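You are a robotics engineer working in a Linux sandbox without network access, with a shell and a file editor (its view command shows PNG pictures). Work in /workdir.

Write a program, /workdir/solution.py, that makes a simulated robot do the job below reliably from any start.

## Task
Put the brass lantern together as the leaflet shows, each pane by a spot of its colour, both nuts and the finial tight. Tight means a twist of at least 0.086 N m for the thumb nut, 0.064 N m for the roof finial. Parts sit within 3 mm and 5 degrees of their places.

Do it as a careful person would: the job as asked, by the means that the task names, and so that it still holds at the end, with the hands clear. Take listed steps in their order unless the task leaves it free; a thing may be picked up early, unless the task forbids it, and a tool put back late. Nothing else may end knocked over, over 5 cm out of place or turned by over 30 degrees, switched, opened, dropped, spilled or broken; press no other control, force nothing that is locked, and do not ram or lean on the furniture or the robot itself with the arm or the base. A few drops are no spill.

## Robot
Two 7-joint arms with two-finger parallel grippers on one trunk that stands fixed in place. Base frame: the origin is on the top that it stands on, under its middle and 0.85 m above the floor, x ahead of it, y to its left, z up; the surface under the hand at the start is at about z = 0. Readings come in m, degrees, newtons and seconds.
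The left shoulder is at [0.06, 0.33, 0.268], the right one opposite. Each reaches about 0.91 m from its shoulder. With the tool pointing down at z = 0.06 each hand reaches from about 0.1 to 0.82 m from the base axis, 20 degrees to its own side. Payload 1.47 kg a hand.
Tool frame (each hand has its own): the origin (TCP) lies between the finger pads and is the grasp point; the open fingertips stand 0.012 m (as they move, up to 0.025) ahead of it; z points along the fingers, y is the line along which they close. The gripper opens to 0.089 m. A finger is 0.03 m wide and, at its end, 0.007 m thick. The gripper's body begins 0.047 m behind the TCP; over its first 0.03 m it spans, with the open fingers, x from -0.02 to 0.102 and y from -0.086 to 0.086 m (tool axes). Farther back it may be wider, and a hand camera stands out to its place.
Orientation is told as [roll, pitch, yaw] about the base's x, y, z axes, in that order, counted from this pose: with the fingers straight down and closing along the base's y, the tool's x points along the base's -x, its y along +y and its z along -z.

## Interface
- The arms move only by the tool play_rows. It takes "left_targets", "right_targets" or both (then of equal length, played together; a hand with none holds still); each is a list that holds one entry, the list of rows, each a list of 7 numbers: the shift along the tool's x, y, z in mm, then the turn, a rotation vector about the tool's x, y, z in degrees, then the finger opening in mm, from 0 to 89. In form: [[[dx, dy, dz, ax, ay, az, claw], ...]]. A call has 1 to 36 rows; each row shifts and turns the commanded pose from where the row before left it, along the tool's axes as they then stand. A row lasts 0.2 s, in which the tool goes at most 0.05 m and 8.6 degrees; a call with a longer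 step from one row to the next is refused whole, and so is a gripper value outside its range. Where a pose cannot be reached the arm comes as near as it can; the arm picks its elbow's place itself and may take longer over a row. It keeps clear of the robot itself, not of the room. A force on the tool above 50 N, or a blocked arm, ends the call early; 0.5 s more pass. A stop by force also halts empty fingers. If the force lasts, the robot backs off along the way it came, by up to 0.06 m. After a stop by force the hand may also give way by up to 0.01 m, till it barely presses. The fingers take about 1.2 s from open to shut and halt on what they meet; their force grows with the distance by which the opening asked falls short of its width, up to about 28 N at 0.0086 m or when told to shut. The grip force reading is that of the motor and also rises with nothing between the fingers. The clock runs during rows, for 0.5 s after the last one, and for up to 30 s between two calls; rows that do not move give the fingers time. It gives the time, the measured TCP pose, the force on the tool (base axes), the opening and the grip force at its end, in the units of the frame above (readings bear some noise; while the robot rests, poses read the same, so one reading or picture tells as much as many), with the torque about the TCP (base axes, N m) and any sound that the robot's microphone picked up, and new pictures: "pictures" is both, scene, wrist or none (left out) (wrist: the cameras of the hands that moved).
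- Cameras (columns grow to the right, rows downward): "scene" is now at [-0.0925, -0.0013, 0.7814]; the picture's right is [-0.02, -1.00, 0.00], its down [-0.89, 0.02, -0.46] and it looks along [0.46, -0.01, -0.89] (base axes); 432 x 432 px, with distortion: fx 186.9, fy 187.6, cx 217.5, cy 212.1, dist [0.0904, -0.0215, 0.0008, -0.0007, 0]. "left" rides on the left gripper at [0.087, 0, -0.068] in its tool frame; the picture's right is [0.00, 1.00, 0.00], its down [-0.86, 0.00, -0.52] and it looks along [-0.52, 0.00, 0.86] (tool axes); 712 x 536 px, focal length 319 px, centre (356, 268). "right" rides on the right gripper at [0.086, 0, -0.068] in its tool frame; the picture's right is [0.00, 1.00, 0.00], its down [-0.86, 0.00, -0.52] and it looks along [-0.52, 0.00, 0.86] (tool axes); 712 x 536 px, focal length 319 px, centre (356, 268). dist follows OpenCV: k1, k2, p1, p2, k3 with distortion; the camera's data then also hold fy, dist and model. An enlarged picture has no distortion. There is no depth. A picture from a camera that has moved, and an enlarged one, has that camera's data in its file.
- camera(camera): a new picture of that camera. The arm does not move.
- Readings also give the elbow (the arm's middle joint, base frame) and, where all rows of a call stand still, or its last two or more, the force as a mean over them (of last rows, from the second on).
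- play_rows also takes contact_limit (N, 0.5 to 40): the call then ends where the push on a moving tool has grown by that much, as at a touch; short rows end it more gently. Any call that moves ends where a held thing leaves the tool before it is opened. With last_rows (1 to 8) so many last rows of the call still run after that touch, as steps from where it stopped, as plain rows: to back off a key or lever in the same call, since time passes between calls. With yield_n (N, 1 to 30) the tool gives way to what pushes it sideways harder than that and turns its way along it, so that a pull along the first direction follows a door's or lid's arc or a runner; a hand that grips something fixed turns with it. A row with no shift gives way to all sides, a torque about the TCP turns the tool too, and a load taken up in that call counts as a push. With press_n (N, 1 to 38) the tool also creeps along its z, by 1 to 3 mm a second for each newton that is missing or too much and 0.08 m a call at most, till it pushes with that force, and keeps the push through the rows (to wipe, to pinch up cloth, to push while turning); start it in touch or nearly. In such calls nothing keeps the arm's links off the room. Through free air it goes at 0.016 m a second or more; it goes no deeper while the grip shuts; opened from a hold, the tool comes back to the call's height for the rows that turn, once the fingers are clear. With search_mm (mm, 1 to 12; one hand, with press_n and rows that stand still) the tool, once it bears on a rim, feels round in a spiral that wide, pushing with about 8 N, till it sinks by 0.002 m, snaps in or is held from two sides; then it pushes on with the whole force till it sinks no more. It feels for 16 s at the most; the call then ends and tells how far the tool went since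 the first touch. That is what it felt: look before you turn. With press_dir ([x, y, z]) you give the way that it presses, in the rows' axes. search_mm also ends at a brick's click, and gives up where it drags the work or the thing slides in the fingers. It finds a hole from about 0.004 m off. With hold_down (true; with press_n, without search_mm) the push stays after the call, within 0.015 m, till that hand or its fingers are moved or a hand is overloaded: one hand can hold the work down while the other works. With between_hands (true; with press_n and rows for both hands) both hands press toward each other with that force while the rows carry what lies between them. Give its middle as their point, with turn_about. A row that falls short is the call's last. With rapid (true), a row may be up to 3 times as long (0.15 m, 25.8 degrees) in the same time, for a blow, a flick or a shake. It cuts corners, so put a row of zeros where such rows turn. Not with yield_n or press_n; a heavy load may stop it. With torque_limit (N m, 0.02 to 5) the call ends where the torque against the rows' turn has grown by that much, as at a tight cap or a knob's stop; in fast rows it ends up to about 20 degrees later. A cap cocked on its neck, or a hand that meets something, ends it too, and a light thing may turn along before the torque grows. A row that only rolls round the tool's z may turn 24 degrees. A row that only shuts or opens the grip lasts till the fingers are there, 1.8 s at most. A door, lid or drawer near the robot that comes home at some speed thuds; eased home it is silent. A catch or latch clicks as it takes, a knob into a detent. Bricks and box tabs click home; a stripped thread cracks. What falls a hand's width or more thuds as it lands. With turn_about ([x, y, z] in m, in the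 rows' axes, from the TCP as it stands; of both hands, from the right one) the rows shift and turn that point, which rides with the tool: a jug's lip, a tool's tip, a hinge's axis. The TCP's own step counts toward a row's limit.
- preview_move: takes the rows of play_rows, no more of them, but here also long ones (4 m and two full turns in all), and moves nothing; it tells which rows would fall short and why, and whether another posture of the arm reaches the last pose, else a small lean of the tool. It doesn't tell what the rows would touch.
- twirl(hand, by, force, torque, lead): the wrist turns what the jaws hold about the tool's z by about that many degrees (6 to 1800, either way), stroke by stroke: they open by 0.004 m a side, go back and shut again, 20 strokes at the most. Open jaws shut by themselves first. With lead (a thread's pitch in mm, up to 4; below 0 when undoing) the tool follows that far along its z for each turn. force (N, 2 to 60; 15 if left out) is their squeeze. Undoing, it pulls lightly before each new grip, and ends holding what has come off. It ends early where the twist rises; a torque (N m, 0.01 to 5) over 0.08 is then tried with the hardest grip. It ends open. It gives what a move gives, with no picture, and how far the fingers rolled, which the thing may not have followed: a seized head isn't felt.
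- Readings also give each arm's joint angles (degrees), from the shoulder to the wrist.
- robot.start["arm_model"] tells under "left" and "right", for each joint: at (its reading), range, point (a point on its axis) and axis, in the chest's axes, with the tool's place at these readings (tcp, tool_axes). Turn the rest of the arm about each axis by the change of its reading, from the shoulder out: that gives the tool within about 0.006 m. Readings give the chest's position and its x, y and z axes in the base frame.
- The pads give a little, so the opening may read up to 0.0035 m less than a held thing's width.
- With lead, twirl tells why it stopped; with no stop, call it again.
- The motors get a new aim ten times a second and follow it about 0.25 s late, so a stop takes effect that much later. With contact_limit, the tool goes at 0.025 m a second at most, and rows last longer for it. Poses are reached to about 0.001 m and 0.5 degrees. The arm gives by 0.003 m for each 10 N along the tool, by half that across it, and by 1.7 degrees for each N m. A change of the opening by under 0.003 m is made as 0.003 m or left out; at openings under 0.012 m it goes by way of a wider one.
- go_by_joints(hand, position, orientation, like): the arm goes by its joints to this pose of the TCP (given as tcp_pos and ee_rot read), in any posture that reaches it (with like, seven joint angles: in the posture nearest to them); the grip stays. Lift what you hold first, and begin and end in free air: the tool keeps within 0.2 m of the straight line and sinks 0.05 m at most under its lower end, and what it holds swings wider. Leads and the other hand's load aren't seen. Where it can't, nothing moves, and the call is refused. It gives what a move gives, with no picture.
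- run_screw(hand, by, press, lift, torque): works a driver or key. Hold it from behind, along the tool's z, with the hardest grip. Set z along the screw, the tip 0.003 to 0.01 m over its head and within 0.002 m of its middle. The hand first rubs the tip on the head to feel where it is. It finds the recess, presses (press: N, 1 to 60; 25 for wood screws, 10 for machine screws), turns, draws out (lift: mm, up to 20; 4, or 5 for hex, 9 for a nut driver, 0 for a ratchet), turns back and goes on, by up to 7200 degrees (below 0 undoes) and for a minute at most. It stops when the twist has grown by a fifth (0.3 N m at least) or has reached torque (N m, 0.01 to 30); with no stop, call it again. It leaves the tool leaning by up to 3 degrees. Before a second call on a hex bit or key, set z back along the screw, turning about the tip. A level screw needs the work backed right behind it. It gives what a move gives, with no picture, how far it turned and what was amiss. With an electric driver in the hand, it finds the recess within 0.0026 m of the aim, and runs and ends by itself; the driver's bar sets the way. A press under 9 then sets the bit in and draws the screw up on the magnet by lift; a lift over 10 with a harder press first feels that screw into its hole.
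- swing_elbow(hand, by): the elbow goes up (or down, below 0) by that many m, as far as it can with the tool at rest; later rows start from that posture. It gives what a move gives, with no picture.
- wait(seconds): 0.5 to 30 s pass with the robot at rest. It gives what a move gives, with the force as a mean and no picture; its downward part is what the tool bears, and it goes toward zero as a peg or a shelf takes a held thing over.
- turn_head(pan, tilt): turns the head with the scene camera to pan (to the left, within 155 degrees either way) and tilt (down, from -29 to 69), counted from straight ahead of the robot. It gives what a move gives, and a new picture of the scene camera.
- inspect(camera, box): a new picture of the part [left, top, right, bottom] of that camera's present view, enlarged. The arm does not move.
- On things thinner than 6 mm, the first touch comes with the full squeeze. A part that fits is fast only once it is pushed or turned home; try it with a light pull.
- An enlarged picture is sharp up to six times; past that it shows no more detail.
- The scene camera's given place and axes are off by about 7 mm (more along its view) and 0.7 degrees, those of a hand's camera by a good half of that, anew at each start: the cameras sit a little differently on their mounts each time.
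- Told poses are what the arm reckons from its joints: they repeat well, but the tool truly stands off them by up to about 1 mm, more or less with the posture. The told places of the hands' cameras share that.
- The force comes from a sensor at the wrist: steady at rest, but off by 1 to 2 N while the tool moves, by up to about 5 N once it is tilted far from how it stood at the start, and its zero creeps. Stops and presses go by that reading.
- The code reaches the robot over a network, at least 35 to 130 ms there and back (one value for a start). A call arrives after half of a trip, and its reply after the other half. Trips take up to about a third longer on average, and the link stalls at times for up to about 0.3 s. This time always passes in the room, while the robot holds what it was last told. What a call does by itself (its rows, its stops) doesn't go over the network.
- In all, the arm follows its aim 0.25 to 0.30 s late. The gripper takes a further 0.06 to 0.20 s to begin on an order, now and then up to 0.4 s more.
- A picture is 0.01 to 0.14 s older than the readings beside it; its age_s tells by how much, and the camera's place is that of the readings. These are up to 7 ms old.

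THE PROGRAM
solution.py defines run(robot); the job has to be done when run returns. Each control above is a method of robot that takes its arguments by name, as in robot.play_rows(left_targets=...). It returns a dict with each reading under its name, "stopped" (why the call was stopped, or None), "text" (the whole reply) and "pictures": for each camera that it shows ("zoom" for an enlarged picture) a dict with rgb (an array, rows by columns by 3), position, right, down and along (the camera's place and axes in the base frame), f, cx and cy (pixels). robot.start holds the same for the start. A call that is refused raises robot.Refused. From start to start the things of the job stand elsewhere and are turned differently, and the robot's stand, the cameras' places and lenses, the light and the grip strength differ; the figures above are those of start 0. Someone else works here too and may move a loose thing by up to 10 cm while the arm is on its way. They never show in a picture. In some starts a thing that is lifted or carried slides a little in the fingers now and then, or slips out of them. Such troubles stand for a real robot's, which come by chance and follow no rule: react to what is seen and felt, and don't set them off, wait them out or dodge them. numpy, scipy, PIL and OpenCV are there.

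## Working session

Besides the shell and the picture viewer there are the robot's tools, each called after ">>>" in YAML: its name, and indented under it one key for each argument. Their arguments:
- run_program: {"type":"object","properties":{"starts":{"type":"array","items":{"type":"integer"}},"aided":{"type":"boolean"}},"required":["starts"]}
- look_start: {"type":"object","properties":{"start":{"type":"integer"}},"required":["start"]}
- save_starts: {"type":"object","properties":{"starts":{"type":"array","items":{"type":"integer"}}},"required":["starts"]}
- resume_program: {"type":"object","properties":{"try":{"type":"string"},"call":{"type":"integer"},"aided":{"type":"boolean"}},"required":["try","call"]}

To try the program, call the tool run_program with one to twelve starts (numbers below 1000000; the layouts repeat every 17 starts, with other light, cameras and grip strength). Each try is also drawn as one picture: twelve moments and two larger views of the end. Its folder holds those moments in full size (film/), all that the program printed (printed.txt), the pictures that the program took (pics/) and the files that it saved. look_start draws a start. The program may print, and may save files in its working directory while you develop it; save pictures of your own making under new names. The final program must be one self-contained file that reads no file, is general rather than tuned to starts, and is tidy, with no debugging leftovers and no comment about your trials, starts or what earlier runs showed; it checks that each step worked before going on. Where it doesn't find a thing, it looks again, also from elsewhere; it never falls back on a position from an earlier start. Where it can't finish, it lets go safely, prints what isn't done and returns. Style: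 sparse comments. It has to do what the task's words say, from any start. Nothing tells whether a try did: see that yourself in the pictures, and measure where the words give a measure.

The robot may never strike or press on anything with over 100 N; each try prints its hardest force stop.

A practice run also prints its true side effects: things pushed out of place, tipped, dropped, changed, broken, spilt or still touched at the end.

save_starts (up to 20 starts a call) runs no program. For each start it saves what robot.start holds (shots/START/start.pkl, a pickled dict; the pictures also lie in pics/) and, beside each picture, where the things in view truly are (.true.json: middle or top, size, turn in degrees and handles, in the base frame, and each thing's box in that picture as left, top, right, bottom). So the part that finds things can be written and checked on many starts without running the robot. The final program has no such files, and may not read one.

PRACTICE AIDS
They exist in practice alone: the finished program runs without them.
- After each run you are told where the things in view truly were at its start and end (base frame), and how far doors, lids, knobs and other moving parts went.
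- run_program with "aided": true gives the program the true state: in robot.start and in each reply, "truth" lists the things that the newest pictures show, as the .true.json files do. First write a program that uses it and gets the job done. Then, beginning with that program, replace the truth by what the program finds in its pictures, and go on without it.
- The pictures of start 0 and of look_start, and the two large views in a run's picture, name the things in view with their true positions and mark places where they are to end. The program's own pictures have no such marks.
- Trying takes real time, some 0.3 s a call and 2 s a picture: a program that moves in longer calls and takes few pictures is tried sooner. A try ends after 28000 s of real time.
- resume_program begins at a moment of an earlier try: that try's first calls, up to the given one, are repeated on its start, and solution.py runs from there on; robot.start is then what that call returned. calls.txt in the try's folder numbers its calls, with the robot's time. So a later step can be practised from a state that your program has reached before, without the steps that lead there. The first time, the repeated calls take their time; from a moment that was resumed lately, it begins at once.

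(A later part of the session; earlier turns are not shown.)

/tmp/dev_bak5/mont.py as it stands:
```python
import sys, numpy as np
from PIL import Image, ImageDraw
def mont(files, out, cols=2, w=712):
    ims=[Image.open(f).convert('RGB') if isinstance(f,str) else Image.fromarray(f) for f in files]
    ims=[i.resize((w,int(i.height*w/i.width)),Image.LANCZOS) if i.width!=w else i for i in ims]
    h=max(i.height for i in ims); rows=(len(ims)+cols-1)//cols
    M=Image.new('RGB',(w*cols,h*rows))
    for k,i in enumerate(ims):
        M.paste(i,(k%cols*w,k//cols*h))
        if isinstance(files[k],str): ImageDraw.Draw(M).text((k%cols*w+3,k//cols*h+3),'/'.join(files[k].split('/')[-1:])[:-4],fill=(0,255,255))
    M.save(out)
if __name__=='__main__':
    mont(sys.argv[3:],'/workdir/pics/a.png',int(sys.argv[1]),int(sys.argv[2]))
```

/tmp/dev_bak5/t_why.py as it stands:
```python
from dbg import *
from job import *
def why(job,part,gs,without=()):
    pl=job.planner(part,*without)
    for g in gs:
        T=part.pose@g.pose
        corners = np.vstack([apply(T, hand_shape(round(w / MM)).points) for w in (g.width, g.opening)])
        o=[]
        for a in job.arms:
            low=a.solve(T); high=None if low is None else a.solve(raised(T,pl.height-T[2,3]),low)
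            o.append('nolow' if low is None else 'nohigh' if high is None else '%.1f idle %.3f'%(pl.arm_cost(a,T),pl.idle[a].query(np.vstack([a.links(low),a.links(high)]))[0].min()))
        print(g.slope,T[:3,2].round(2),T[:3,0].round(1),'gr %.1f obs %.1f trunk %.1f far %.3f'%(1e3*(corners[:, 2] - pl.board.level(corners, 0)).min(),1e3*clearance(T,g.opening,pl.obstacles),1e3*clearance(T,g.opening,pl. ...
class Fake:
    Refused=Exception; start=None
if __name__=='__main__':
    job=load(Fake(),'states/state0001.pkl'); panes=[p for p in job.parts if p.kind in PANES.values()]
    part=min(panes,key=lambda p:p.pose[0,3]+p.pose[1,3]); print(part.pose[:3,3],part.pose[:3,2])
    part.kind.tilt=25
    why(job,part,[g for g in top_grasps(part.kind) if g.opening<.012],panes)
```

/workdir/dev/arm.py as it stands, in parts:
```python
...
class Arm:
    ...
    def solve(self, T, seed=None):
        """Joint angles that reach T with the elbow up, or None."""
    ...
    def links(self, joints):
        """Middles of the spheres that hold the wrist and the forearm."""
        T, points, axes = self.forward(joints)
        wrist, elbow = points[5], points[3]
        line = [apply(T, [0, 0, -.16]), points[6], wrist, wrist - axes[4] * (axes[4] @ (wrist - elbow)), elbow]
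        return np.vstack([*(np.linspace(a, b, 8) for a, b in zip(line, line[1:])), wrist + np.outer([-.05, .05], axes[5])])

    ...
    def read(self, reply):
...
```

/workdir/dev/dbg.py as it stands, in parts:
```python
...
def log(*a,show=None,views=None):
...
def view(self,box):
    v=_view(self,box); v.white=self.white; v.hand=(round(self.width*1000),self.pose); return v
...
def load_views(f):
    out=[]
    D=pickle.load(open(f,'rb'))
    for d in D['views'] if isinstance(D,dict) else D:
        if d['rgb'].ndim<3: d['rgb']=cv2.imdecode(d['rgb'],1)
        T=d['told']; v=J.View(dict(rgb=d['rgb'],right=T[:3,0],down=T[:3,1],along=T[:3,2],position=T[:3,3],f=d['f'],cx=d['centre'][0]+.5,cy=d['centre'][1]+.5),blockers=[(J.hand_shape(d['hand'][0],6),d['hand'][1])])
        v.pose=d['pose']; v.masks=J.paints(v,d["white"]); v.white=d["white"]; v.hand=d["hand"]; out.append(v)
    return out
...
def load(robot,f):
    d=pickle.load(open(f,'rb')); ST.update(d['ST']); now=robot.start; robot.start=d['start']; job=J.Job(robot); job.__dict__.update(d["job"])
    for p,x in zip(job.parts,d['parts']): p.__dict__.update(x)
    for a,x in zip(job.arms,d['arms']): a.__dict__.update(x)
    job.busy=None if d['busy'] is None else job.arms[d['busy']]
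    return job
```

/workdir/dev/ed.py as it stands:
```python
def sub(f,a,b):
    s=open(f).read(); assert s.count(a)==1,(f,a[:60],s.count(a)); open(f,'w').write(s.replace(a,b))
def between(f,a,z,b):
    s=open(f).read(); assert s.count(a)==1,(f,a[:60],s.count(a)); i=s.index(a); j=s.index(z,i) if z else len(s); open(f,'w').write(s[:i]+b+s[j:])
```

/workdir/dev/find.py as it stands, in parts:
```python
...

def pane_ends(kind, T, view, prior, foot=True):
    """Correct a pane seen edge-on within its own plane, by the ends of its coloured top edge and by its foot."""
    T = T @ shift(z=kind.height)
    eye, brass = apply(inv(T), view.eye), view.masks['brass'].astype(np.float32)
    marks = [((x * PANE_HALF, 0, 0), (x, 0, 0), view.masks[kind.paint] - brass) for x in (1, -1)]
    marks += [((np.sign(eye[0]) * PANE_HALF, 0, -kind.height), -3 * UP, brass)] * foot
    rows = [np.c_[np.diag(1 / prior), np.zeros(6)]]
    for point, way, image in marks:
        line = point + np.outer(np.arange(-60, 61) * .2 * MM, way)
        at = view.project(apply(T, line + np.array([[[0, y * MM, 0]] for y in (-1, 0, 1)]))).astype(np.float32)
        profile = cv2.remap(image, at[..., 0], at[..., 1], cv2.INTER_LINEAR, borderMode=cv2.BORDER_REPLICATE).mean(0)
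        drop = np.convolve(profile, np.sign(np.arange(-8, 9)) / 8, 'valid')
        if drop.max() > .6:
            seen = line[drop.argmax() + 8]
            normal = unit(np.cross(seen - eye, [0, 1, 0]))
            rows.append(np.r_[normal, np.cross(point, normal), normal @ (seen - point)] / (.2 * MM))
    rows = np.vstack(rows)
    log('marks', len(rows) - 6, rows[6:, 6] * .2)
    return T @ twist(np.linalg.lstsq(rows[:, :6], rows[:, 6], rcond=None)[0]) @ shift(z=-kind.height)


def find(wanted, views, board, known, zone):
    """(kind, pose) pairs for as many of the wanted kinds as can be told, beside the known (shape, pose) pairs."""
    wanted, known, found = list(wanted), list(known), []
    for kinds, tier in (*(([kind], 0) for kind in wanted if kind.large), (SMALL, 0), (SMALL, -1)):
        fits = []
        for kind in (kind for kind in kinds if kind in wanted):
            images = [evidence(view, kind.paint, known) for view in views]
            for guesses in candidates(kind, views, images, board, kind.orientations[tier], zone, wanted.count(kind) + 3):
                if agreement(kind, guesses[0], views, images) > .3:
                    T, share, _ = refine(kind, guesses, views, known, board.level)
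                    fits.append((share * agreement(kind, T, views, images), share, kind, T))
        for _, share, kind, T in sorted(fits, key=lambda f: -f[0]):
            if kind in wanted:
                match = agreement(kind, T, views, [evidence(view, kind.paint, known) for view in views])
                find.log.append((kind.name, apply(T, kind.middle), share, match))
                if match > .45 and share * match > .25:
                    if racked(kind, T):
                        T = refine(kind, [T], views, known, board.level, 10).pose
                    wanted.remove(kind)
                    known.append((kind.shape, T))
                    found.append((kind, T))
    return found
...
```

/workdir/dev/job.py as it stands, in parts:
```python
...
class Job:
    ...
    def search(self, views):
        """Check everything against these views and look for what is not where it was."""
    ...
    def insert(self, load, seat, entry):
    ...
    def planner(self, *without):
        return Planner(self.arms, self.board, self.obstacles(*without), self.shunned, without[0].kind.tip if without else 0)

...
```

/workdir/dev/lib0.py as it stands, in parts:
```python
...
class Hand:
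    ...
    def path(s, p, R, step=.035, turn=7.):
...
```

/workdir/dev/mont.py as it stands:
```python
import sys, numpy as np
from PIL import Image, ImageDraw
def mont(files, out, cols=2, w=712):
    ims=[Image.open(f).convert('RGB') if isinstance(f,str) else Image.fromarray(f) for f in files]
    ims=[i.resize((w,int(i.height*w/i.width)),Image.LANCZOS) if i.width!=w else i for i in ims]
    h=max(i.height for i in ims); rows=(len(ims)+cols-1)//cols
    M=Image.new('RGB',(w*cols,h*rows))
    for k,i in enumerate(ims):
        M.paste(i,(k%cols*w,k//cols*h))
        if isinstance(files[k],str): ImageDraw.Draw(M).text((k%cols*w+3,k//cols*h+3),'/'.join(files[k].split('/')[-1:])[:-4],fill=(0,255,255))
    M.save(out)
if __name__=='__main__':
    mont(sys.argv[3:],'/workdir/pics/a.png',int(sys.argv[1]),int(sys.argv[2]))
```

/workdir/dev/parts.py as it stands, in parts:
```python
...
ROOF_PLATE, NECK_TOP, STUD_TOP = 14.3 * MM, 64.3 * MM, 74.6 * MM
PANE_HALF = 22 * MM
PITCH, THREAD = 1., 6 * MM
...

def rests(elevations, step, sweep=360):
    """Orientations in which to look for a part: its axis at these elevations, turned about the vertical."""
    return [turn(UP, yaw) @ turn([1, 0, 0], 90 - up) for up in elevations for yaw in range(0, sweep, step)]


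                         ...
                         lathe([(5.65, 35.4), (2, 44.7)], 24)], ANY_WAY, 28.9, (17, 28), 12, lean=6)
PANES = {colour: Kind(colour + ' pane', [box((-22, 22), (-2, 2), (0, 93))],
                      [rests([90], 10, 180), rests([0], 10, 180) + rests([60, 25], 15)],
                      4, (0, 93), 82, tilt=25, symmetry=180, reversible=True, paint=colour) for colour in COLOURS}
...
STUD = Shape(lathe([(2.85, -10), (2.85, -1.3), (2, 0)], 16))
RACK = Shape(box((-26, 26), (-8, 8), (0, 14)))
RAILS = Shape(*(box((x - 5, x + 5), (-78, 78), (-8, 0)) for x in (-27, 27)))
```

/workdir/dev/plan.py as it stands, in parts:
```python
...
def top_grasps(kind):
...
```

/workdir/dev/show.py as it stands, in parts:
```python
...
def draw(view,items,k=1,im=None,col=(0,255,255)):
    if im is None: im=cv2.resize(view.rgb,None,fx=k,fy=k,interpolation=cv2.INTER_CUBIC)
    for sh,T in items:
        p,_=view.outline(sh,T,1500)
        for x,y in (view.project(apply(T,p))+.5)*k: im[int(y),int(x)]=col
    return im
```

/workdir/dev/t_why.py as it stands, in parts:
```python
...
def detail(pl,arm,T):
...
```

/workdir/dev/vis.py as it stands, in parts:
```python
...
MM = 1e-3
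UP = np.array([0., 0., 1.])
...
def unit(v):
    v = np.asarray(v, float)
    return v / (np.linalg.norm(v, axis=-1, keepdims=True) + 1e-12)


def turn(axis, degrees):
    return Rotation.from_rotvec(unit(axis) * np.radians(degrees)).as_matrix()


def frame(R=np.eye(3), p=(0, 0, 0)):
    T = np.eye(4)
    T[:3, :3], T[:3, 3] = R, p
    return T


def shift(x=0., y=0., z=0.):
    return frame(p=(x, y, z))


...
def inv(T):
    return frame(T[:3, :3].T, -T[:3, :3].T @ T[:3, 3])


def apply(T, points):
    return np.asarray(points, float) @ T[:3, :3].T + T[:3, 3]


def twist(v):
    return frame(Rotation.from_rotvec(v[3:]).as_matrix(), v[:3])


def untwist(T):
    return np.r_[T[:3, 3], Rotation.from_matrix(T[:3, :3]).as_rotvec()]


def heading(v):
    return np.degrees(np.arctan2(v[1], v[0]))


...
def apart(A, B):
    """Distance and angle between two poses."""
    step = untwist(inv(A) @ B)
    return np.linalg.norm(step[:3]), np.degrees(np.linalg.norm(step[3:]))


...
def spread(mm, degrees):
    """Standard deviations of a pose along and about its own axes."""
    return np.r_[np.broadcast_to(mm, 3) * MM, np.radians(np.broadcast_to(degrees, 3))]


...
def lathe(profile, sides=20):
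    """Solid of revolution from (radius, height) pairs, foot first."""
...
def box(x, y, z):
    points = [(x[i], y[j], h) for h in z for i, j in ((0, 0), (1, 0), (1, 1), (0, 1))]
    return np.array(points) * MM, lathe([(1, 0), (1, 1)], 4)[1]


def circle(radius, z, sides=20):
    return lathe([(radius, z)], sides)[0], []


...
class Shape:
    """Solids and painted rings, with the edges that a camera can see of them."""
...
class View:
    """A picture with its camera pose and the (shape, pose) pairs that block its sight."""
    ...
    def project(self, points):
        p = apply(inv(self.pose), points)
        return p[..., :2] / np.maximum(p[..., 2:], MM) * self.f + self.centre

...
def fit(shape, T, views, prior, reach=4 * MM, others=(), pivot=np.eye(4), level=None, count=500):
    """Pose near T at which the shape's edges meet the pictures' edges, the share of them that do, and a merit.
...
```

View /workdir/pics/a.png

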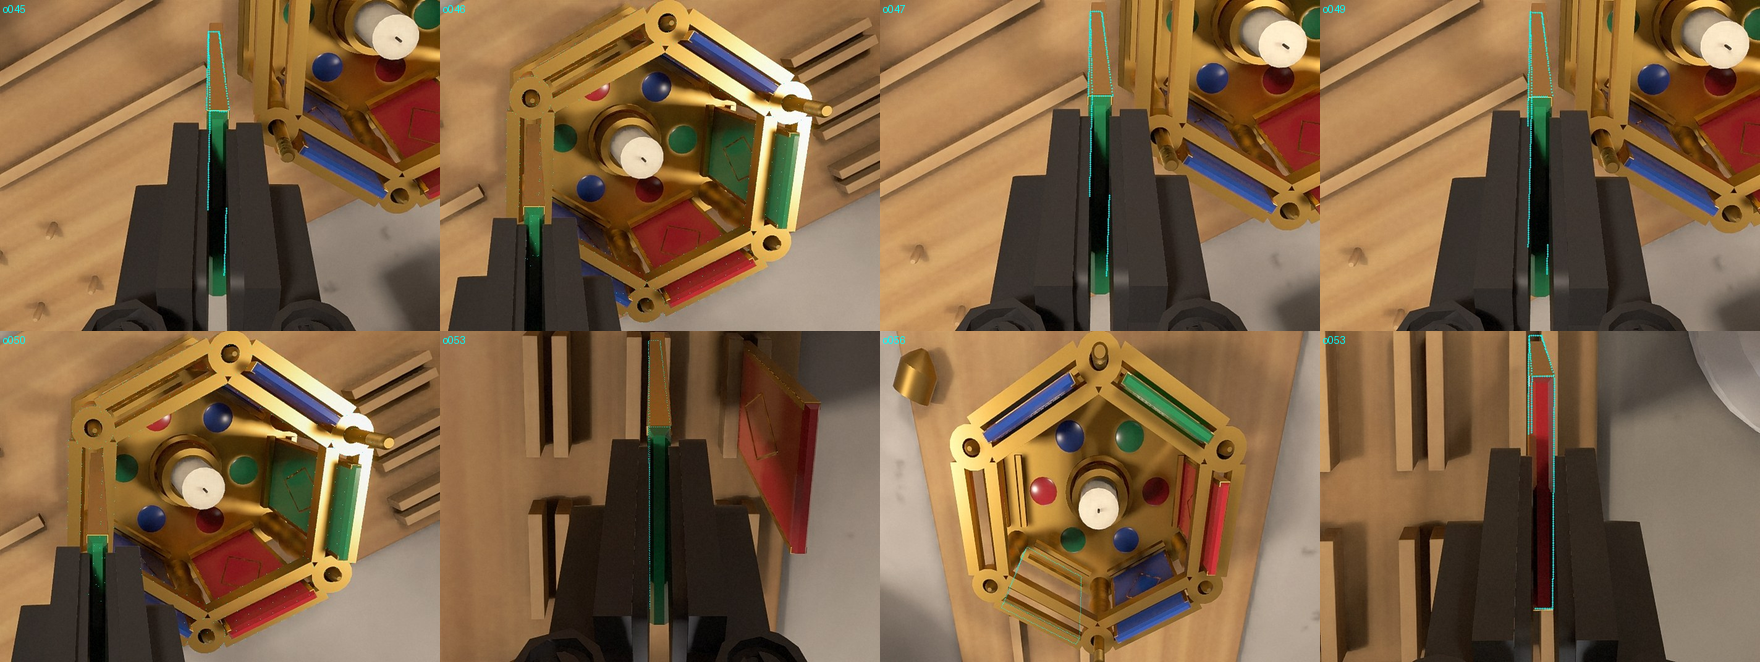

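```bash
cd /workdir/dev; cat dims.py | head -70; cat show.py; python - <<'E'
import json
for s in (0,1,5):
    d=json.load(open(f'/workdir/shots/{s}/pics/000_scene.true.json'))
    print([(t['centre'],t['tilt'],t['size'],t['foot_top_z']) for t in d['things'] if 'pane' in t['name']][:3])
E
```

```text
from show import *
from scipy.optimize import least_squares
def fitdims(build, P, groups, iters=4, reach=(2,1.2,.7,.5), fixed=(), prior=None, sig=2.):
    """groups: list of [T, views]; refines poses and the dict P of dimensions."""
    keys=[k for k in P if k not in fixed]; prior=spread(5,5) if prior is None else prior
    for it in range(iters):
        sh=build(P); dE=[(build({**P,k:P[k]+.01}).ends-sh.ends)/.01 for k in keys]
        n=len(keys); N=n+6*len(groups); H=np.zeros((N,N)); g=np.zeros(N); H[range(n),range(n)]=1/sig**2; sc=[]
        for gi,G in enumerate(groups):
            G[0],s=fit(sh,G[0],G[1],prior,reach=3*MM if it==0 else 1*MM,count=1500); T=G[0]; sc.append(s)
            ix=np.r_[0:n,n+6*gi:n+6*gi+6]; H[ix[n:],ix[n:]]+=prior**-2.
            for v in G[1]:
                pts,dirs=v.outline(sh,T,2500)
                a=sh.ends[:,0]; d=sh.ends[:,1]-a; idx=[];fr=[]
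                for c in range(0,len(pts),200):
                    t=(((pts[c:c+200,None]-a)*d).sum(2)/((d*d).sum(1)+1e-18)).clip(0,1); e=np.linalg.norm(a+t[...,None]*d-pts[c:c+200,None],axis=2); i=e.argmin(1); idx+=list(i); fr+=list(t[range(len(i)),i])
                idx=np.array(idx); fr=np.array(fr)[:,None]
                px,nr=v.across(apply(T,pts),dirs@T[:3,:3].T); sg=max(reach[min(it,len(reach)-1)]*MM/v.pixel_size(T[:3,3])/2,.8)
                off,cl=v.edges(px,nr,int(3*sg)+1); odds=cl*np.exp(-.5*(off/sg)**2); sh_=odds/(odds.sum(1,keepdims=True)+.15)
                C=inv(v.pose)@T; p=apply(C,pts); dd=np.c_[nr,-(nr*p[:,:2]).sum(1)/p[:,2]]*v.f/p[:,2:]@C[:3,:3]
                J=np.c_[np.array([((E[idx,0]*(1-fr)+E[idx,1]*fr)*dd).sum(1) for E in dE]).T,dd,np.cross(pts,dd)]
                H[np.ix_(ix,ix)]+=.1*(J.T*sh_.sum(1))@J/sg**2; g[ix]+=.1*J.T@(sh_*off).sum(1)/sg**2
        x=np.linalg.solve(H,g)
        for k,dx in zip(keys,x): P[k]=round(float(P[k]+dx),2)
        for gi,G in enumerate(groups): G[0]=G[0]@twist(x[n+6*gi:n+6*gi+6])
    print(P,np.round(sc,2))
    return build(P)
def handeye(views,Ts,verbose=False):
    seen=[inv(v.pose)@T for v,T in zip(views,Ts)]
    def res(x):
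        X=twist(x[:6]); B=Ts[0]@twist(x[6:])
        return np.concatenate([untwist(inv(B)@v.told@X@s)/spread(.3,.1) for v,s in zip(views,seen)]+[x[:6]/spread(4,.5)])
    r=least_squares(res,np.zeros(12),x_scale=1e-3)
    if verbose: print((r.fun[:-6].reshape(-1,6)*[.3,.3,.3,.1,.1,.1]).round(2))
    return twist(r.x[:6]),Ts[0]@twist(r.x[6:])
def base(P):
    s=[lathe([(P['R0'],0),(P['R0'],P['h0']),(P['R'],P['h0']+.01),(P['R'],P['h'])],6), lathe([(P['ro'],P['h']),(P['ro'],P['rh']),(P['ri'],P['rh']),(P['ri'],P['h']+.1)],24)]
    for k in range(6):
        top=P['long'] if k%3==0 else P['short']; c=P['lc'] if k%3==0 else P['sc']; tr=P['lt'] if k%3==0 else P['st']
        s.append(placed(lathe([(P['rod'],P['h']),(P['rod'],top-c),(tr,top)],12),spin(60*k)@shift(P['rr']*MM)))
        S=spin(60*k+30)
        s+=[placed(box((P['a'],P['b']),(-P['l'],P['l']),(P['h'],P['gh'])),S),placed(box((P['c'],P['d']),(-P['l'],P['l']),(P['h'],P['gh'])),S)]
        s.append(placed(circle(P['sr'],P['sz']),S@shift(P['sp']*MM)))
    return Shape(*s)
def ld(r,n): return pickle.load(open(f'/workdir/runs/{r}/{n}.pkl','rb'))
def calib(run,sh,T):
    X=np.eye(4)
    for it in range(2):
        vs=[View(ld(run,f'c{i}'),X) for i in range(6)]
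        r=[fit(sh,T,[v],spread(5,1),reach=8*MM if it==0 else 2*MM) for v in vs]
        X,T=handeye(vs,[a for a,b in r],it==1)
    print('X',untwist(X)/spread(1,1),'T',untwist(T)/spread(1,1),[round(b,2) for a,b in r])
    return X,T
def unproj(v,px,p0,n):
    d=v.ground(px,-1)-v.eye; return v.eye+d*((p0-v.eye)@n/(d@n))[...,None]
def big(v,items,k=2):
    im=cv2.resize((255*(v.rgb/255.)**.7).astype(np.uint8),None,fx=k,fy=k,interpolation=cv2.INTER_CUBIC); return draw(v,items,k,im)
def prof(v,pxs,p0,axis):
    """(r,z) of silhouette pixels for a lathe with foot p0"""
    s=unit(np.cross(axis,v.eye-p0)); n=np.cross(s,axis); q=unproj(v,np.array(pxs,float),p0,n)-p0
    return np.c_[q@s,q@axis]/MM
import sys; sys.path.insert(0,'/workdir/dev')
from vis import *
from data import *
from mont import mont
np.set_printoptions(precision=4,suppress=True,linewidth=160)
def draw(view,items,k=1,im=None,col=(0,255,255)):
    if im is None: im=cv2.resize(view.rgb,None,fx=k,fy=k,interpolation=cv2.INTER_CUBIC)
    for sh,T in items:
        p,_=view.outline(sh,T,1500)
        for x,y in (view.project(apply(T,p))+.5)*k: im[int(y),int(x)]=col
    return im
[([0.198, -0.195, 0.059], 2, [0.044, 0.004, 0.093], [0.012, 0.105]), ([0.238, -0.12, 0.059], 2, [0.044, 0.004, 0.093], [0.012, 0.105]), ([0.278, -0.195, 0.059], 2, [0.044, 0.004, 0.093], [0.012, 0.105])]
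[([0.184, -0.295, 0.059], 2, [0.044, 0.004, 0.093], [0.012, 0.105]), ([0.226, -0.221, 0.059], 2, [0.044, 0.004, 0.093], [0.012, 0.105]), ([0.264, -0.297, 0.059], 2, [0.044, 0.004, 0.093], [0.012, 0.105])]
[([0.198, -0.195, 0.059], 2, [0.044, 0.004, 0.093], [0.012, 0.105]), ([0.238, -0.12, 0.059], 2, [0.044, 0.004, 0.093], [0.012, 0.105]), ([0.278, -0.195, 0.059], 2, [0.044, 0.004, 0.093], [0.012, 0.105])]
```

```bash
cd /workdir/dev; cat > /tmp/w.py <<'E'
import sys; sys.path.insert(0,'/workdir/dev')
from dbg import *
from job import *
from show import draw
import glob
def rack(g,w,h,l): return Shape(*(box((-l,l),sorted((s*g/2,s*(g/2+w))),(0,h)) for s in(1,-1)))
R='/workdir/runs/030_start5/'
vs=[load_views(R+f)[0] for f in ('o053.pkl','o057.pkl')]+load_views(sorted(glob.glob(R+'views*.pkl'))[-1])
T0=frame(turn(UP,90),(.278,-.195,.012)); T1=frame(turn(UP,90),(.278,-.12,.012))
for T in (T0,T1):
  x=np.array([8,5,10,25.]); best_=-9
  for it in range(3):
    for k,steps in enumerate(([5,6,7,8,9,10],[3,4,5,6],[6,8,10,11,12,14],[22,24,25,26,28])):
        r=[]
        for v in steps:
            y=x.copy(); y[k]=v; f=fit(rack(*y),T,vs,spread((2,2,.2),(.1,.1,1)),2*MM); r.append((f.share,v,f.pose))
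        s,x[k],P=max(r,key=lambda a:a[0])
    print(x,s,P[:3,3])
ims=[draw(v,[(rack(*x),P)],2) for v in vs[:2]]
cv2.imwrite('/workdir/pics/a.png',np.hstack([cv2.resize(i,(900,677)) for i in ims])[...,::-1])
E
python /tmp/w.py
```

```text
[ 5.  6. 14. 25.] 0.7559269043234369 [ 0.2762 -0.1946  0.0119]
[ 5.  6. 14. 25.] 0.7559269043234369 [ 0.2762 -0.1946  0.0119]
[ 5.  6. 14. 25.] 0.7559269043234369 [ 0.2762 -0.1946  0.0119]
[ 6.  6. 14. 25.] 0.6221084309666517 [ 0.2761 -0.1196  0.0119]
[ 5.  6. 14. 25.] 0.6926765538597586 [ 0.2763 -0.1195  0.012 ]
[ 5.  6. 14. 25.] 0.6926765538597586 [ 0.2763 -0.1195  0.012 ]
```

View /workdir/pics/a.png

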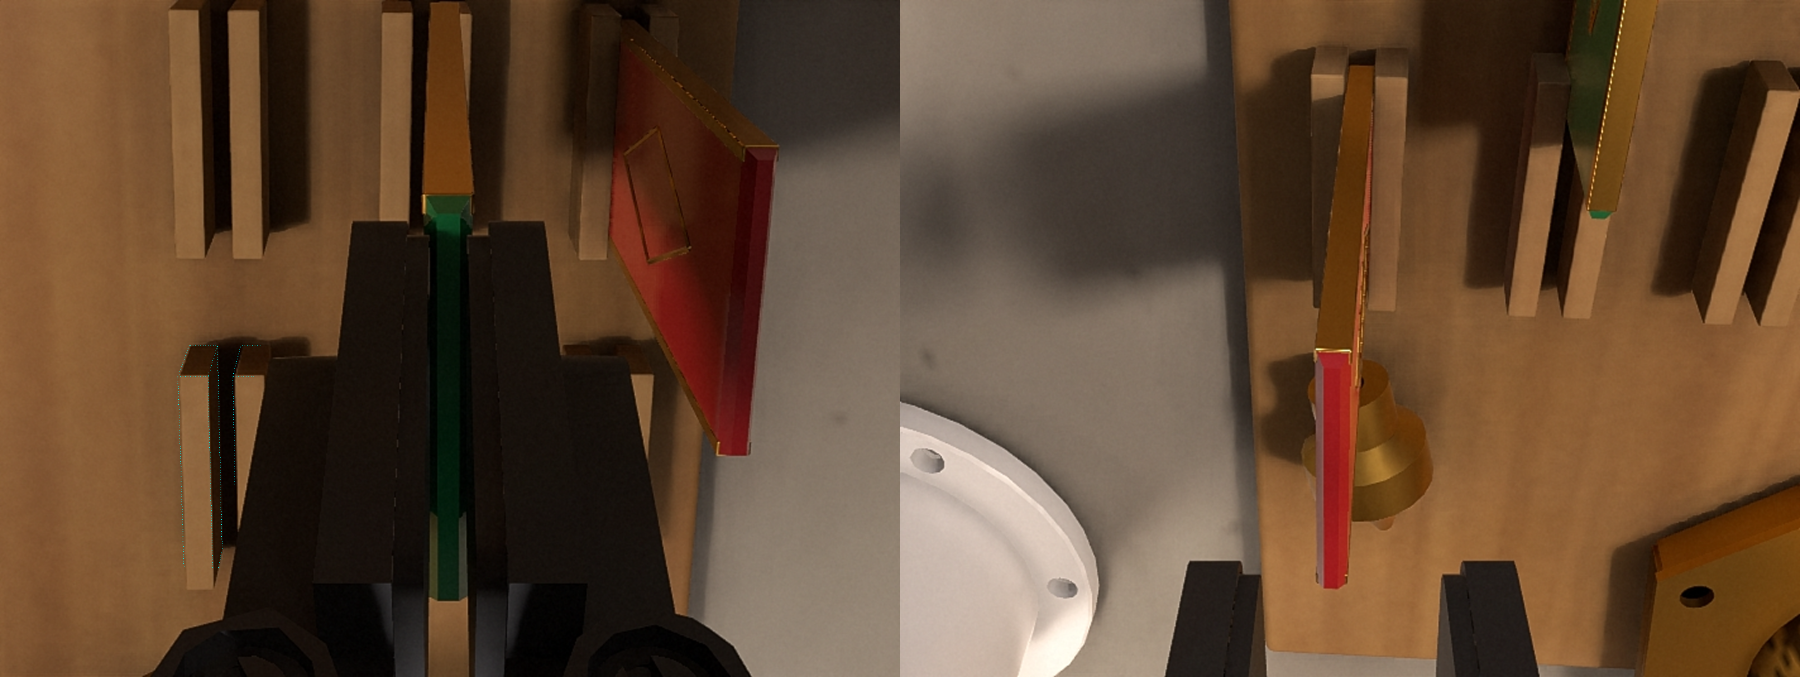

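```bash
cd /workdir; python - <<'E'
import re,glob
for d in sorted(glob.glob('runs/027_start*')+glob.glob('runs/030_start*')):
    out=[];last=None
    for l in open(d+'/printed.txt'):
        m=re.search(r'grip (\w+)( pane)?',l)
        if m: last='pane' if m[2] else m[1]; out.append(last[:3]); first=True
        m=re.search(r'hold [a-z ]+\[([^\]]*)\] ([\d.]+)',l)
        if m and first:
            v=list(map(float,m[1].split())); first=False
            if max(abs(v[0]),abs(v[2]))>2.6 or max(map(abs,v[3:]))>3: out[-1]+='(%.0f,%.0f r%.0f s%.1f)'%(v[0],v[2],max(v[3:],key=abs),float(m[2]))
        if 'slipped' in l: out[-1]+='!!'
    print(d[5:],' '.join(out))
E
cd dev; python mont.py 3 600 ../runs/030_start1/o070.jpg ../runs/030_start3/o064.jpg ../runs/030_start3/o069.jpg
```

```text
027_start1 bas cup can col col
027_start11 cup bas cup cup can col col col col col col cro pan pan pan pan pan pan roo nut nut nut nut nut nut
027_start13 bas cup can can col col col col col col cro pan pan pan(-0,4 r-2 s0.5) pan pan pan roo!! roo!! roo!! roo nut nut nut
027_start3 cup cup can can can col col col col col col cro!!
027_start4 col col cup
027_start5 cup can col col col(3,-1 r-0 s0.8) col!! col col col col col
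027_start7 cup bas cup can col col col col col(3,-1 r-1 s0.7) col cro pan pan pan pan pan pan roo!! roo nut nut nut!! nut nut nut fin(2,3 r-1 s0.6) fin fin
027_start9 nut bas cup(-2,-1 r3 s0.7) cup cup can col col col col col col cro pan pan pan pan pan pan roo nut
030_start1 bas cup can col col col col!! col col col col cro pan!! pan pan pan pan pan pan(-0,4 r2 s0.6) nut nut
030_start3 cup cup can can col col col col col col cro pan!! nut nut pan pan!! pan pan pan!! pan
030_start4 col col cup cup can col col col col col col cro pan pan pan pan pan pan roo nut nut nut nut nut fin fin
030_start5 cup can col col col col col col(3,-1 r-1 s0.7) cro pan pan(-1,7 r-1 s0.5) pan pan pan(-6,-2 r2 s0.5) pan(-0,5 r0 s0.5) roo nut nut nut nut nut nut fin fin
030_start6 cup can can col col col col col col cro pan pan pan pan pan pan roo nut nut nut nut fin fin fin
030_start9 nut bas cup cup cup can col col col col col col cro pan pan pan pan pan pan roo nut nut nut nut nut fin fin
```

View /workdir/pics/a.png

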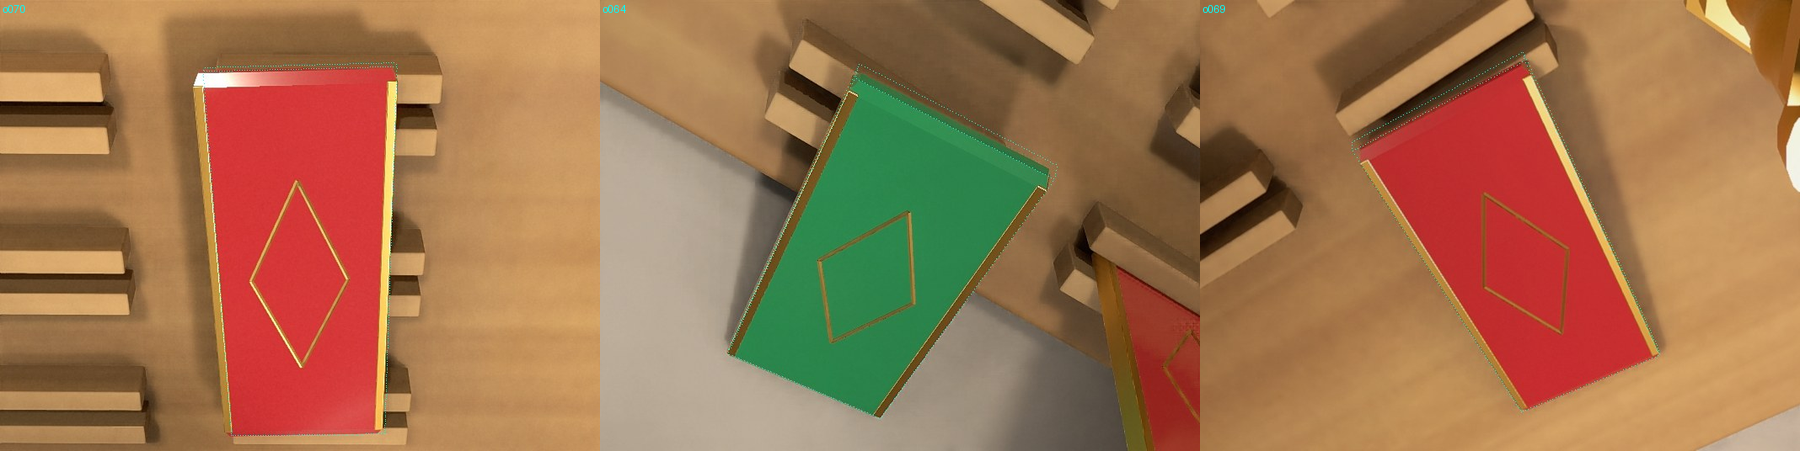

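```bash
cd /workdir/dev
cat > /tmp/w.py <<'E'
import sys; sys.path.insert(0,'/workdir/dev')
from dbg import *
from job import *
ims=[]
for f in ('030_start1/o070','030_start1/o077','030_start3/o065','030_start3/o069'):
    f='/workdir/runs/'+f+'.pkl'; v=load_views(f)[0]; T=pickle.load(open(f,'rb'))['T']
    y=2*np.sign(apply(inv(T),v.eye)[1])
    X,Z=np.meshgrid(np.arange(-28,28,.125),np.arange(-6,99,.125)); P=np.dstack([X,0*X+y,Z])*MM
    at=v.project(apply(T,P)).astype(np.float32); im=cv2.remap(v.rgb,at[...,0],at[...,1],cv2.INTER_CUBIC)
    for z in range(0,94,10): im[(z+6)*8,:20]=255
    for x in range(-20,21,10): im[:20,(x+28)*8]=255
    ims.append(im)
cv2.imwrite('/workdir/pics/a.png',np.hstack(ims)[...,::-1])
E
python /tmp/w.py
```

```text
(no output)
```

View /workdir/pics/a.png

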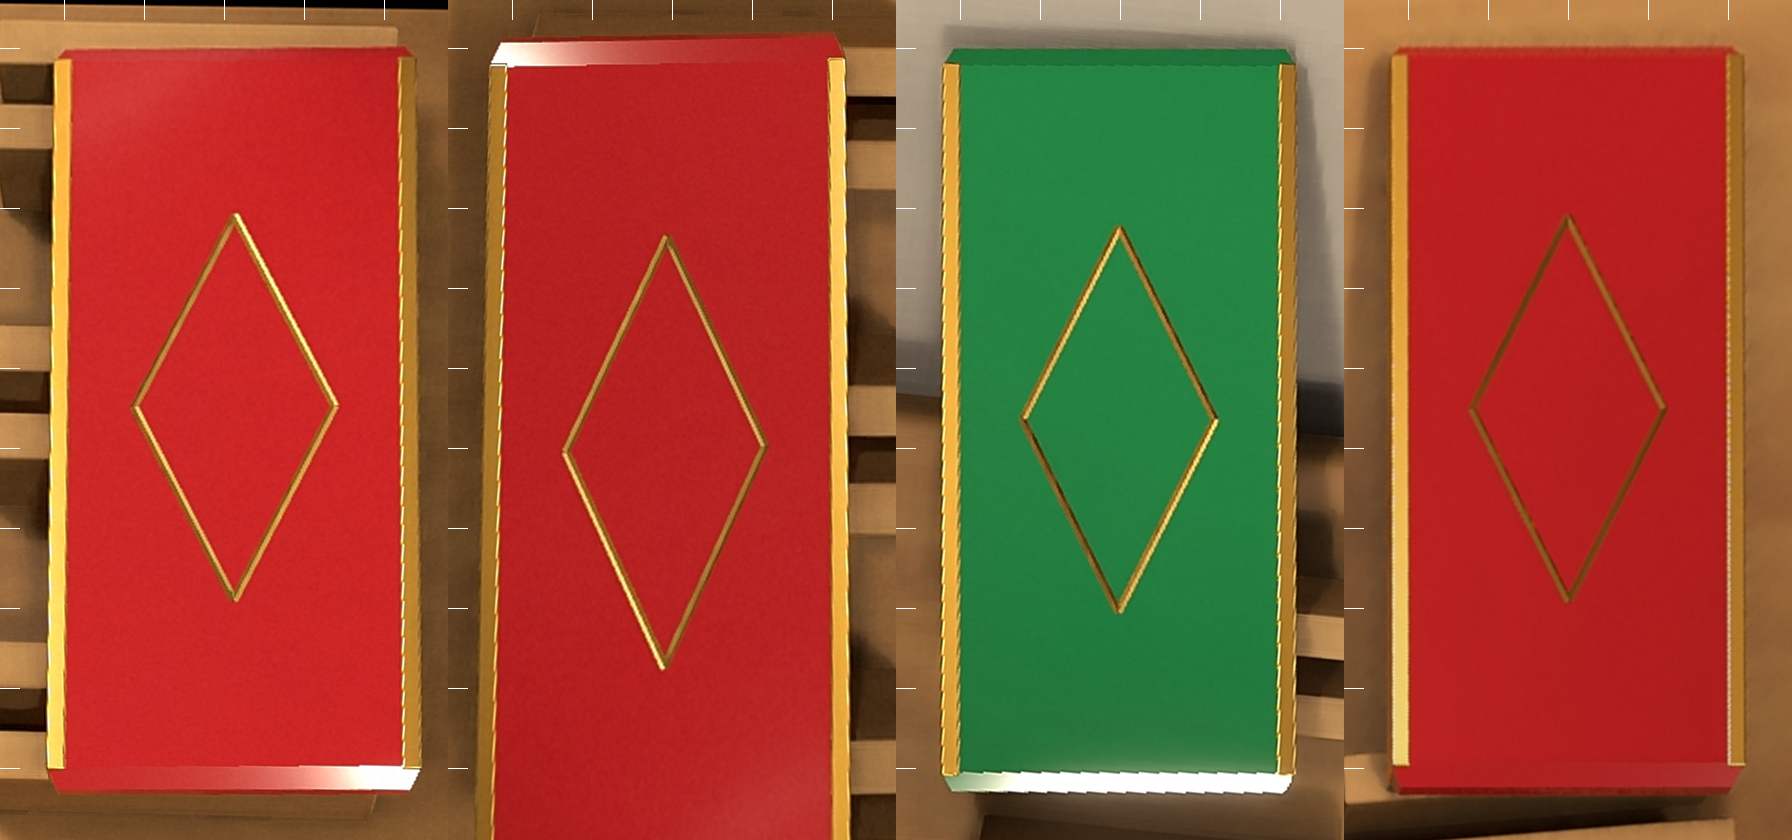

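```bash
cd /workdir/dev; cp -r /workdir/dev /tmp/dev_bak6; python - <<'E'
from ed import *
sub('parts.py','''def rests(''','''def pane_solids():
    rings = [box((-x, x), (-y, y), [z])[0] for x, y, z in ((20.8, .8, 0), (22, 2, 2.7), (22, 2, 90.3), (20.8, .8, 93))]
    lines = [(-20, 2.7), (20, 2.7), (20, 90.3), (-20, 90.3)], [(0, 22.5), (12.3, 46.5), (0, 70.5), (-12.3, 46.5)]
    return [(np.vstack(rings), lathe([(1, 0)] * 4, 4)[1]),
            *((np.array([(x, y, z) for x, z in line]) * MM, []) for line in lines for y in (-2, 2))]


def rests(''')
sub('parts.py',"[box((-22, 22), (-2, 2), (0, 93))]","pane_solids()")
sub('parts.py',"RACK = Shape(box((-26, 26), (-8, 8), (0, 14)))","RACK = Shape(*(box((-25, 25), (y - 3, y + 3), (0, 14)) for y in (-5.5, 5.5)))")
sub('parts.py',"PANE_HALF = 22 * MM","PANE_HALF, RACK_TOP = 22 * MM, 14 * MM")
between('find.py','def pane_ends','def find(','''def pane_ends(kind, T, view, prior):
    """Correct a pane seen edge-on within its own plane, by the ends of its coloured top and of its brass edging."""
    eye, brass = apply(inv(T), view.eye), view.masks['brass'].astype(np.float32)
    out, colour = np.array([np.sign(eye[0]), 0, 0]), view.masks[kind.paint] - brass
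    marks = [(22 * out + 90.3 * UP, out, colour), (93 * UP - 20.8 * out, -out, colour), (22 * out + 2.7 * UP, -3 * UP, brass)]
    rows, top = [np.c_[np.diag(1 / prior), np.zeros(6)]], shift(z=kind.height)
    for point, way, image in marks:
        line = (point + np.outer(np.arange(-80, 81) * .2, way)) * MM
        at = view.project(apply(T, line + np.array([[[0, y * MM, 0]] for y in (-.6, 0, .6)]))).astype(np.float32)
        profile = cv2.remap(image, at[..., 0], at[..., 1], cv2.INTER_LINEAR, borderMode=cv2.BORDER_REPLICATE).mean(0)
        drop = np.convolve(profile, np.sign(np.arange(-8, 9)) / 8, 'valid') - np.abs(np.arange(-72, 73)) / 400
        if drop.max() > .5:
            seen = line[drop.argmax() + 8]
            normal = unit(np.cross(seen - eye, [0, 1, 0]))
            arm = point * MM - top[:3, 3]
            rows.append(np.r_[normal, np.cross(arm, normal), normal @ (seen - point * MM)] / (.3 * MM))
    rows = np.vstack(rows)
    log('marks', len(rows) - 6, rows[6:, 6] * .3)
    return T @ top @ twist(np.linalg.lstsq(rows[:, :6], rows[:, 6], rcond=None)[0]) @ inv(top)


''')
E
cat > /tmp/w.py <<'E'
import sys; sys.path.insert(0,'/workdir/dev')
from dbg import *
from job import *
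import glob,re
M=[]; builtins.log=lambda *a,**k: M.append(a)
for d in sorted(glob.glob('/workdir/runs/030_start*')):
    L=open(d+'/printed.txt').read().splitlines(); out=[]; first=False
    for l in L:
        m=re.search(r'plan seat \w+ pane.*tilt (\S+)',l)
        if m: tilt=float(m[1]); first=True
        m=re.search(r'hold (\w+) pane \[([^\]]*)\].*#(\d+)',l)
        if m and first:
            first=False
            f=d+'/o%03d.pkl'%int(m[3]); v=load_views(f)[0]; T=pickle.load(open(f,'rb'))['T']; kind=PANES[m[1]]; hand=v.hand[1]
            g=min(top_grasps(kind),key=lambda g:apart(inv(hand)@T@g.pose,np.eye(4))[1])
            P=hand@inv(g.pose); Q=pane_ends(kind,P,v,spread((3,.01,3),(.01,3,.01)))
            e=untwist(inv(P@shift(z=.093))@Q@shift(z=.093))/spread(1,1); s=np.sign(apply(inv(P),v.eye)[0])
            out.append('t%.0f %s x%.1f z%.1f p%.1f'%(heading([-g.pose[2,2],g.pose[2,0]]),np.round(M[-1][2],1),s*e[0],e[2],s*e[4]))
    print(d[-7:],' | '.join(out))
E
python /tmp/w.py
```

```text
_start1 t0 [-1.1 -0.6 -0.4] x-1.2 z0.1 p-0.5 | t0 [-0.5 -0.1 -0.4] x-0.8 z-0.4 p-0.2 | t-10 [0.1 0.5 1.3] x0.4 z-0.1 p-0.8 | t16 [1.  0.6 0. ] x-0.9 z0.1 p-0.6 | t-16 [-1.5 -1.4 -1.2] x-0.9 z1.2 p-0.1 | t25 [-2.  -2.2] x1.9 z-0.9 p-0.3
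_start3 t0 [-2.5 -1.8 -2.2] x-2.7 z0.4 p-0.4 | t0 [1.8 1.4 1.4] x-1.7 z0.6 p-0.4 | t0 [2.  1.7 1.6] x-1.6 z1.1 p-0.2 | t0 [-1.7 -0.9 -0.7] x-1.8 z0.2 p-0.8
_start4 t0 [-2.  -1.6 -1.6] x-1.8 z0.9 p-0.3 | t0 [0.8 0.1 0. ] x-1.1 z-0.4 p-0.7 | t0 [2.  1.8 1.9] x-1.8 z0.9 p-0.1 | t0 [1.6 1.4 1.3] x-1.2 z1.0 p-0.1 | t16 [ 0.2 -0.3] x-0.3 z-0.7 p-0.7 | t-10 [-1.6  0. ] x-0.8 z1.1 p-0.9
_start5 t0 [-1.4 -1.  -0.9] x-1.4 z0.3 p-0.4 | t0 [1.6 3.6 1.3] x-1.8 z-5.6 p-0.8 | t0 [-1.3 -0.6 -0.7] x-1.6 z-0.2 p-0.6 | t0 [1.3 1.2 0.2] x-0.5 z1.3 p-0.5 | t16 [6.2 4.8] x-6.0 z1.0 p-1.7 | t-10 [0.7 2.9 1.8] x-2.4 z-3.9 p-1.9
_start6 t0 [-1.8 -1.2 -1.4] x-1.9 z0.2 p-0.3 | t0 [-1.8 -1.4 -1.2] x-1.6 z0.6 p-0.4 | t0 [2.2 1.7] x-1.7 z1.3 p-0.3 | t0 [0.9 0.6] x-0.7 z0.6 p-0.2 | t16 [1.3 0.6] x-1.4 z-0.5 p-0.9 | t-10 [-0.8 -0.8] x-0.6 z0.6 p0.0
_start9 t0 [ 0.2 -0.4 -1. ] x-0.2 z-0.3 p-0.8 | t0 [1.1 0.6 0.4] x-1.2 z0.1 p-0.5 | t0 [ 0.5  0.  -0.4] x-0.6 z-0.2 p-0.7 | t0 [1.1 0.4 0.8] x-1.8 z-0.7 p-0.4 | t0 [-3.1 -2.4 -3.3] x-3.5 z0.5 p-0.1 | t-10 [-2.1 -1.4 -1.9] x-2.6 z0.3 p-0.4
```

```bash
cd /workdir; grep -E '^(16[0-6]) |^ *(16[0-6])[ :.]' runs/030_start9/calls.txt | cut -c1-330; ls runs/030_start9 | grep state | head -8; cat > /tmp/w.py <<'E'
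import sys; sys.path.insert(0,'/workdir/dev')
from t_why import *
v=load_views('/workdir/runs/030_start9/o015.pkl')[0]; T=v.hand[1]; print(T)
job=load(Fake(),'/workdir/runs/030_start9/state0188.pkl'); a=job.arms[0]; print(a.shoulder,job.board.pose[:2,3],np.degrees(a.limits))
for P in (shift(z=-.035)@T, shift(z=-.035)@T@shift(z=-.045)):
    j=a.solve(P); print(np.degrees(j),a.links(j)[[0,7,15,23,31,32,33]], detail(job.planner(),a,P))
E
python /tmp/w.py
```

```text
160 341.1 s play_rows
161 341.2 s inspect
162 343.1 s play_rows
163 344.5 s play_rows
164 345.7 s play_rows
165 346.8 s play_rows
166 348.6 s play_rows
state0061.pkl
state0091.pkl
state0107.pkl
state0134.pkl
state0188.pkl
state0208.pkl
state0227.pkl
state0248.pkl
[[-0.562  -0.2071 -0.8008  0.2314]
 [-0.1215  0.9783 -0.1678  0.1314]
 [ 0.8181  0.003  -0.575   0.0776]
 [ 0.      0.      0.      1.    ]]
[0.0601 0.3301 0.2679] [0.294  0.0157] [[-170.9893 -111.9893 -170.9893    1.0107 -170.9893  -90.9893 -170.9893]
 [ 170.9893  113.9893  170.9893  176.9893  170.9893  173.9893  170.9893]]
[  22.7618   19.3566    1.7439  136.9101   29.7055   74.6247 -165.0396] [[0.3595 0.1582 0.1346]
 [0.3514 0.1565 0.1287]
 [0.3837 0.183  0.2446]
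 [0.2595 0.2429 0.5582]
 [0.1947 0.2719 0.527 ]
 [0.3865 0.1342 0.255 ]
 [0.381  0.2318 0.2342]] L: M: U: U: =1.7
[  19.6788   19.2001    1.3323  130.6643   26.343    81.0956 -163.4847] [[0.3956 0.1658 0.1605]
 [0.3874 0.1641 0.1546]
 [0.4197 0.1926 0.27  ]
 [0.2598 0.2561 0.5663]
 [0.1971 0.2798 0.5274]
 [0.4216 0.1439 0.2815]
 [0.4177 0.2412 0.2585]] L: M: U: U: =3.9
```

```bash
cd /workdir; ls runs/030_start9/film | head -14; python - <<'E'
import sys; sys.path.insert(0,'/workdir/dev')
from dbg import *
from job import *
import json
from PIL import Image
ims=[]
for s,c in ((9,'left'),(3,'left'),(0,'left')):
    p=json.load(open(f'/workdir/shots/{s}/pics/000_{c}.json')); p['rgb']=np.array(Image.open(f'/workdir/shots/{s}/pics/000_{c}.png').convert('RGB'))
    if 'f' not in p: print(p.keys())
    v=View(p); im=v.rgb.copy(); print(v.eye)
    for z,col in ((0,(0,255,255)),(.1,(0,255,0)),(.2,(255,0,0))):
        for x in (.45,.5,.55):
            for q in v.project([(x,y,z) for y in np.arange(-.1,.4,.02)]): cv2.circle(im,tuple(map(int,q)),1,col,-1)
    ims.append(im)
cv2.imwrite('/workdir/pics/a.png',np.hstack(ims)[...,::-1])
E
```

```text
00_0s.png
01_47s.png
02_84s.png
03_175s.png
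04_261s.png
05_402s.png
06_554s.png
07_808s.png
08_950s.png
09_1234s.png
10_1516s.png
11_1886s.png
[0.3357 0.1916 0.3369]
[0.2529 0.1963 0.4083]
[0.3461 0.1662 0.3233]
```

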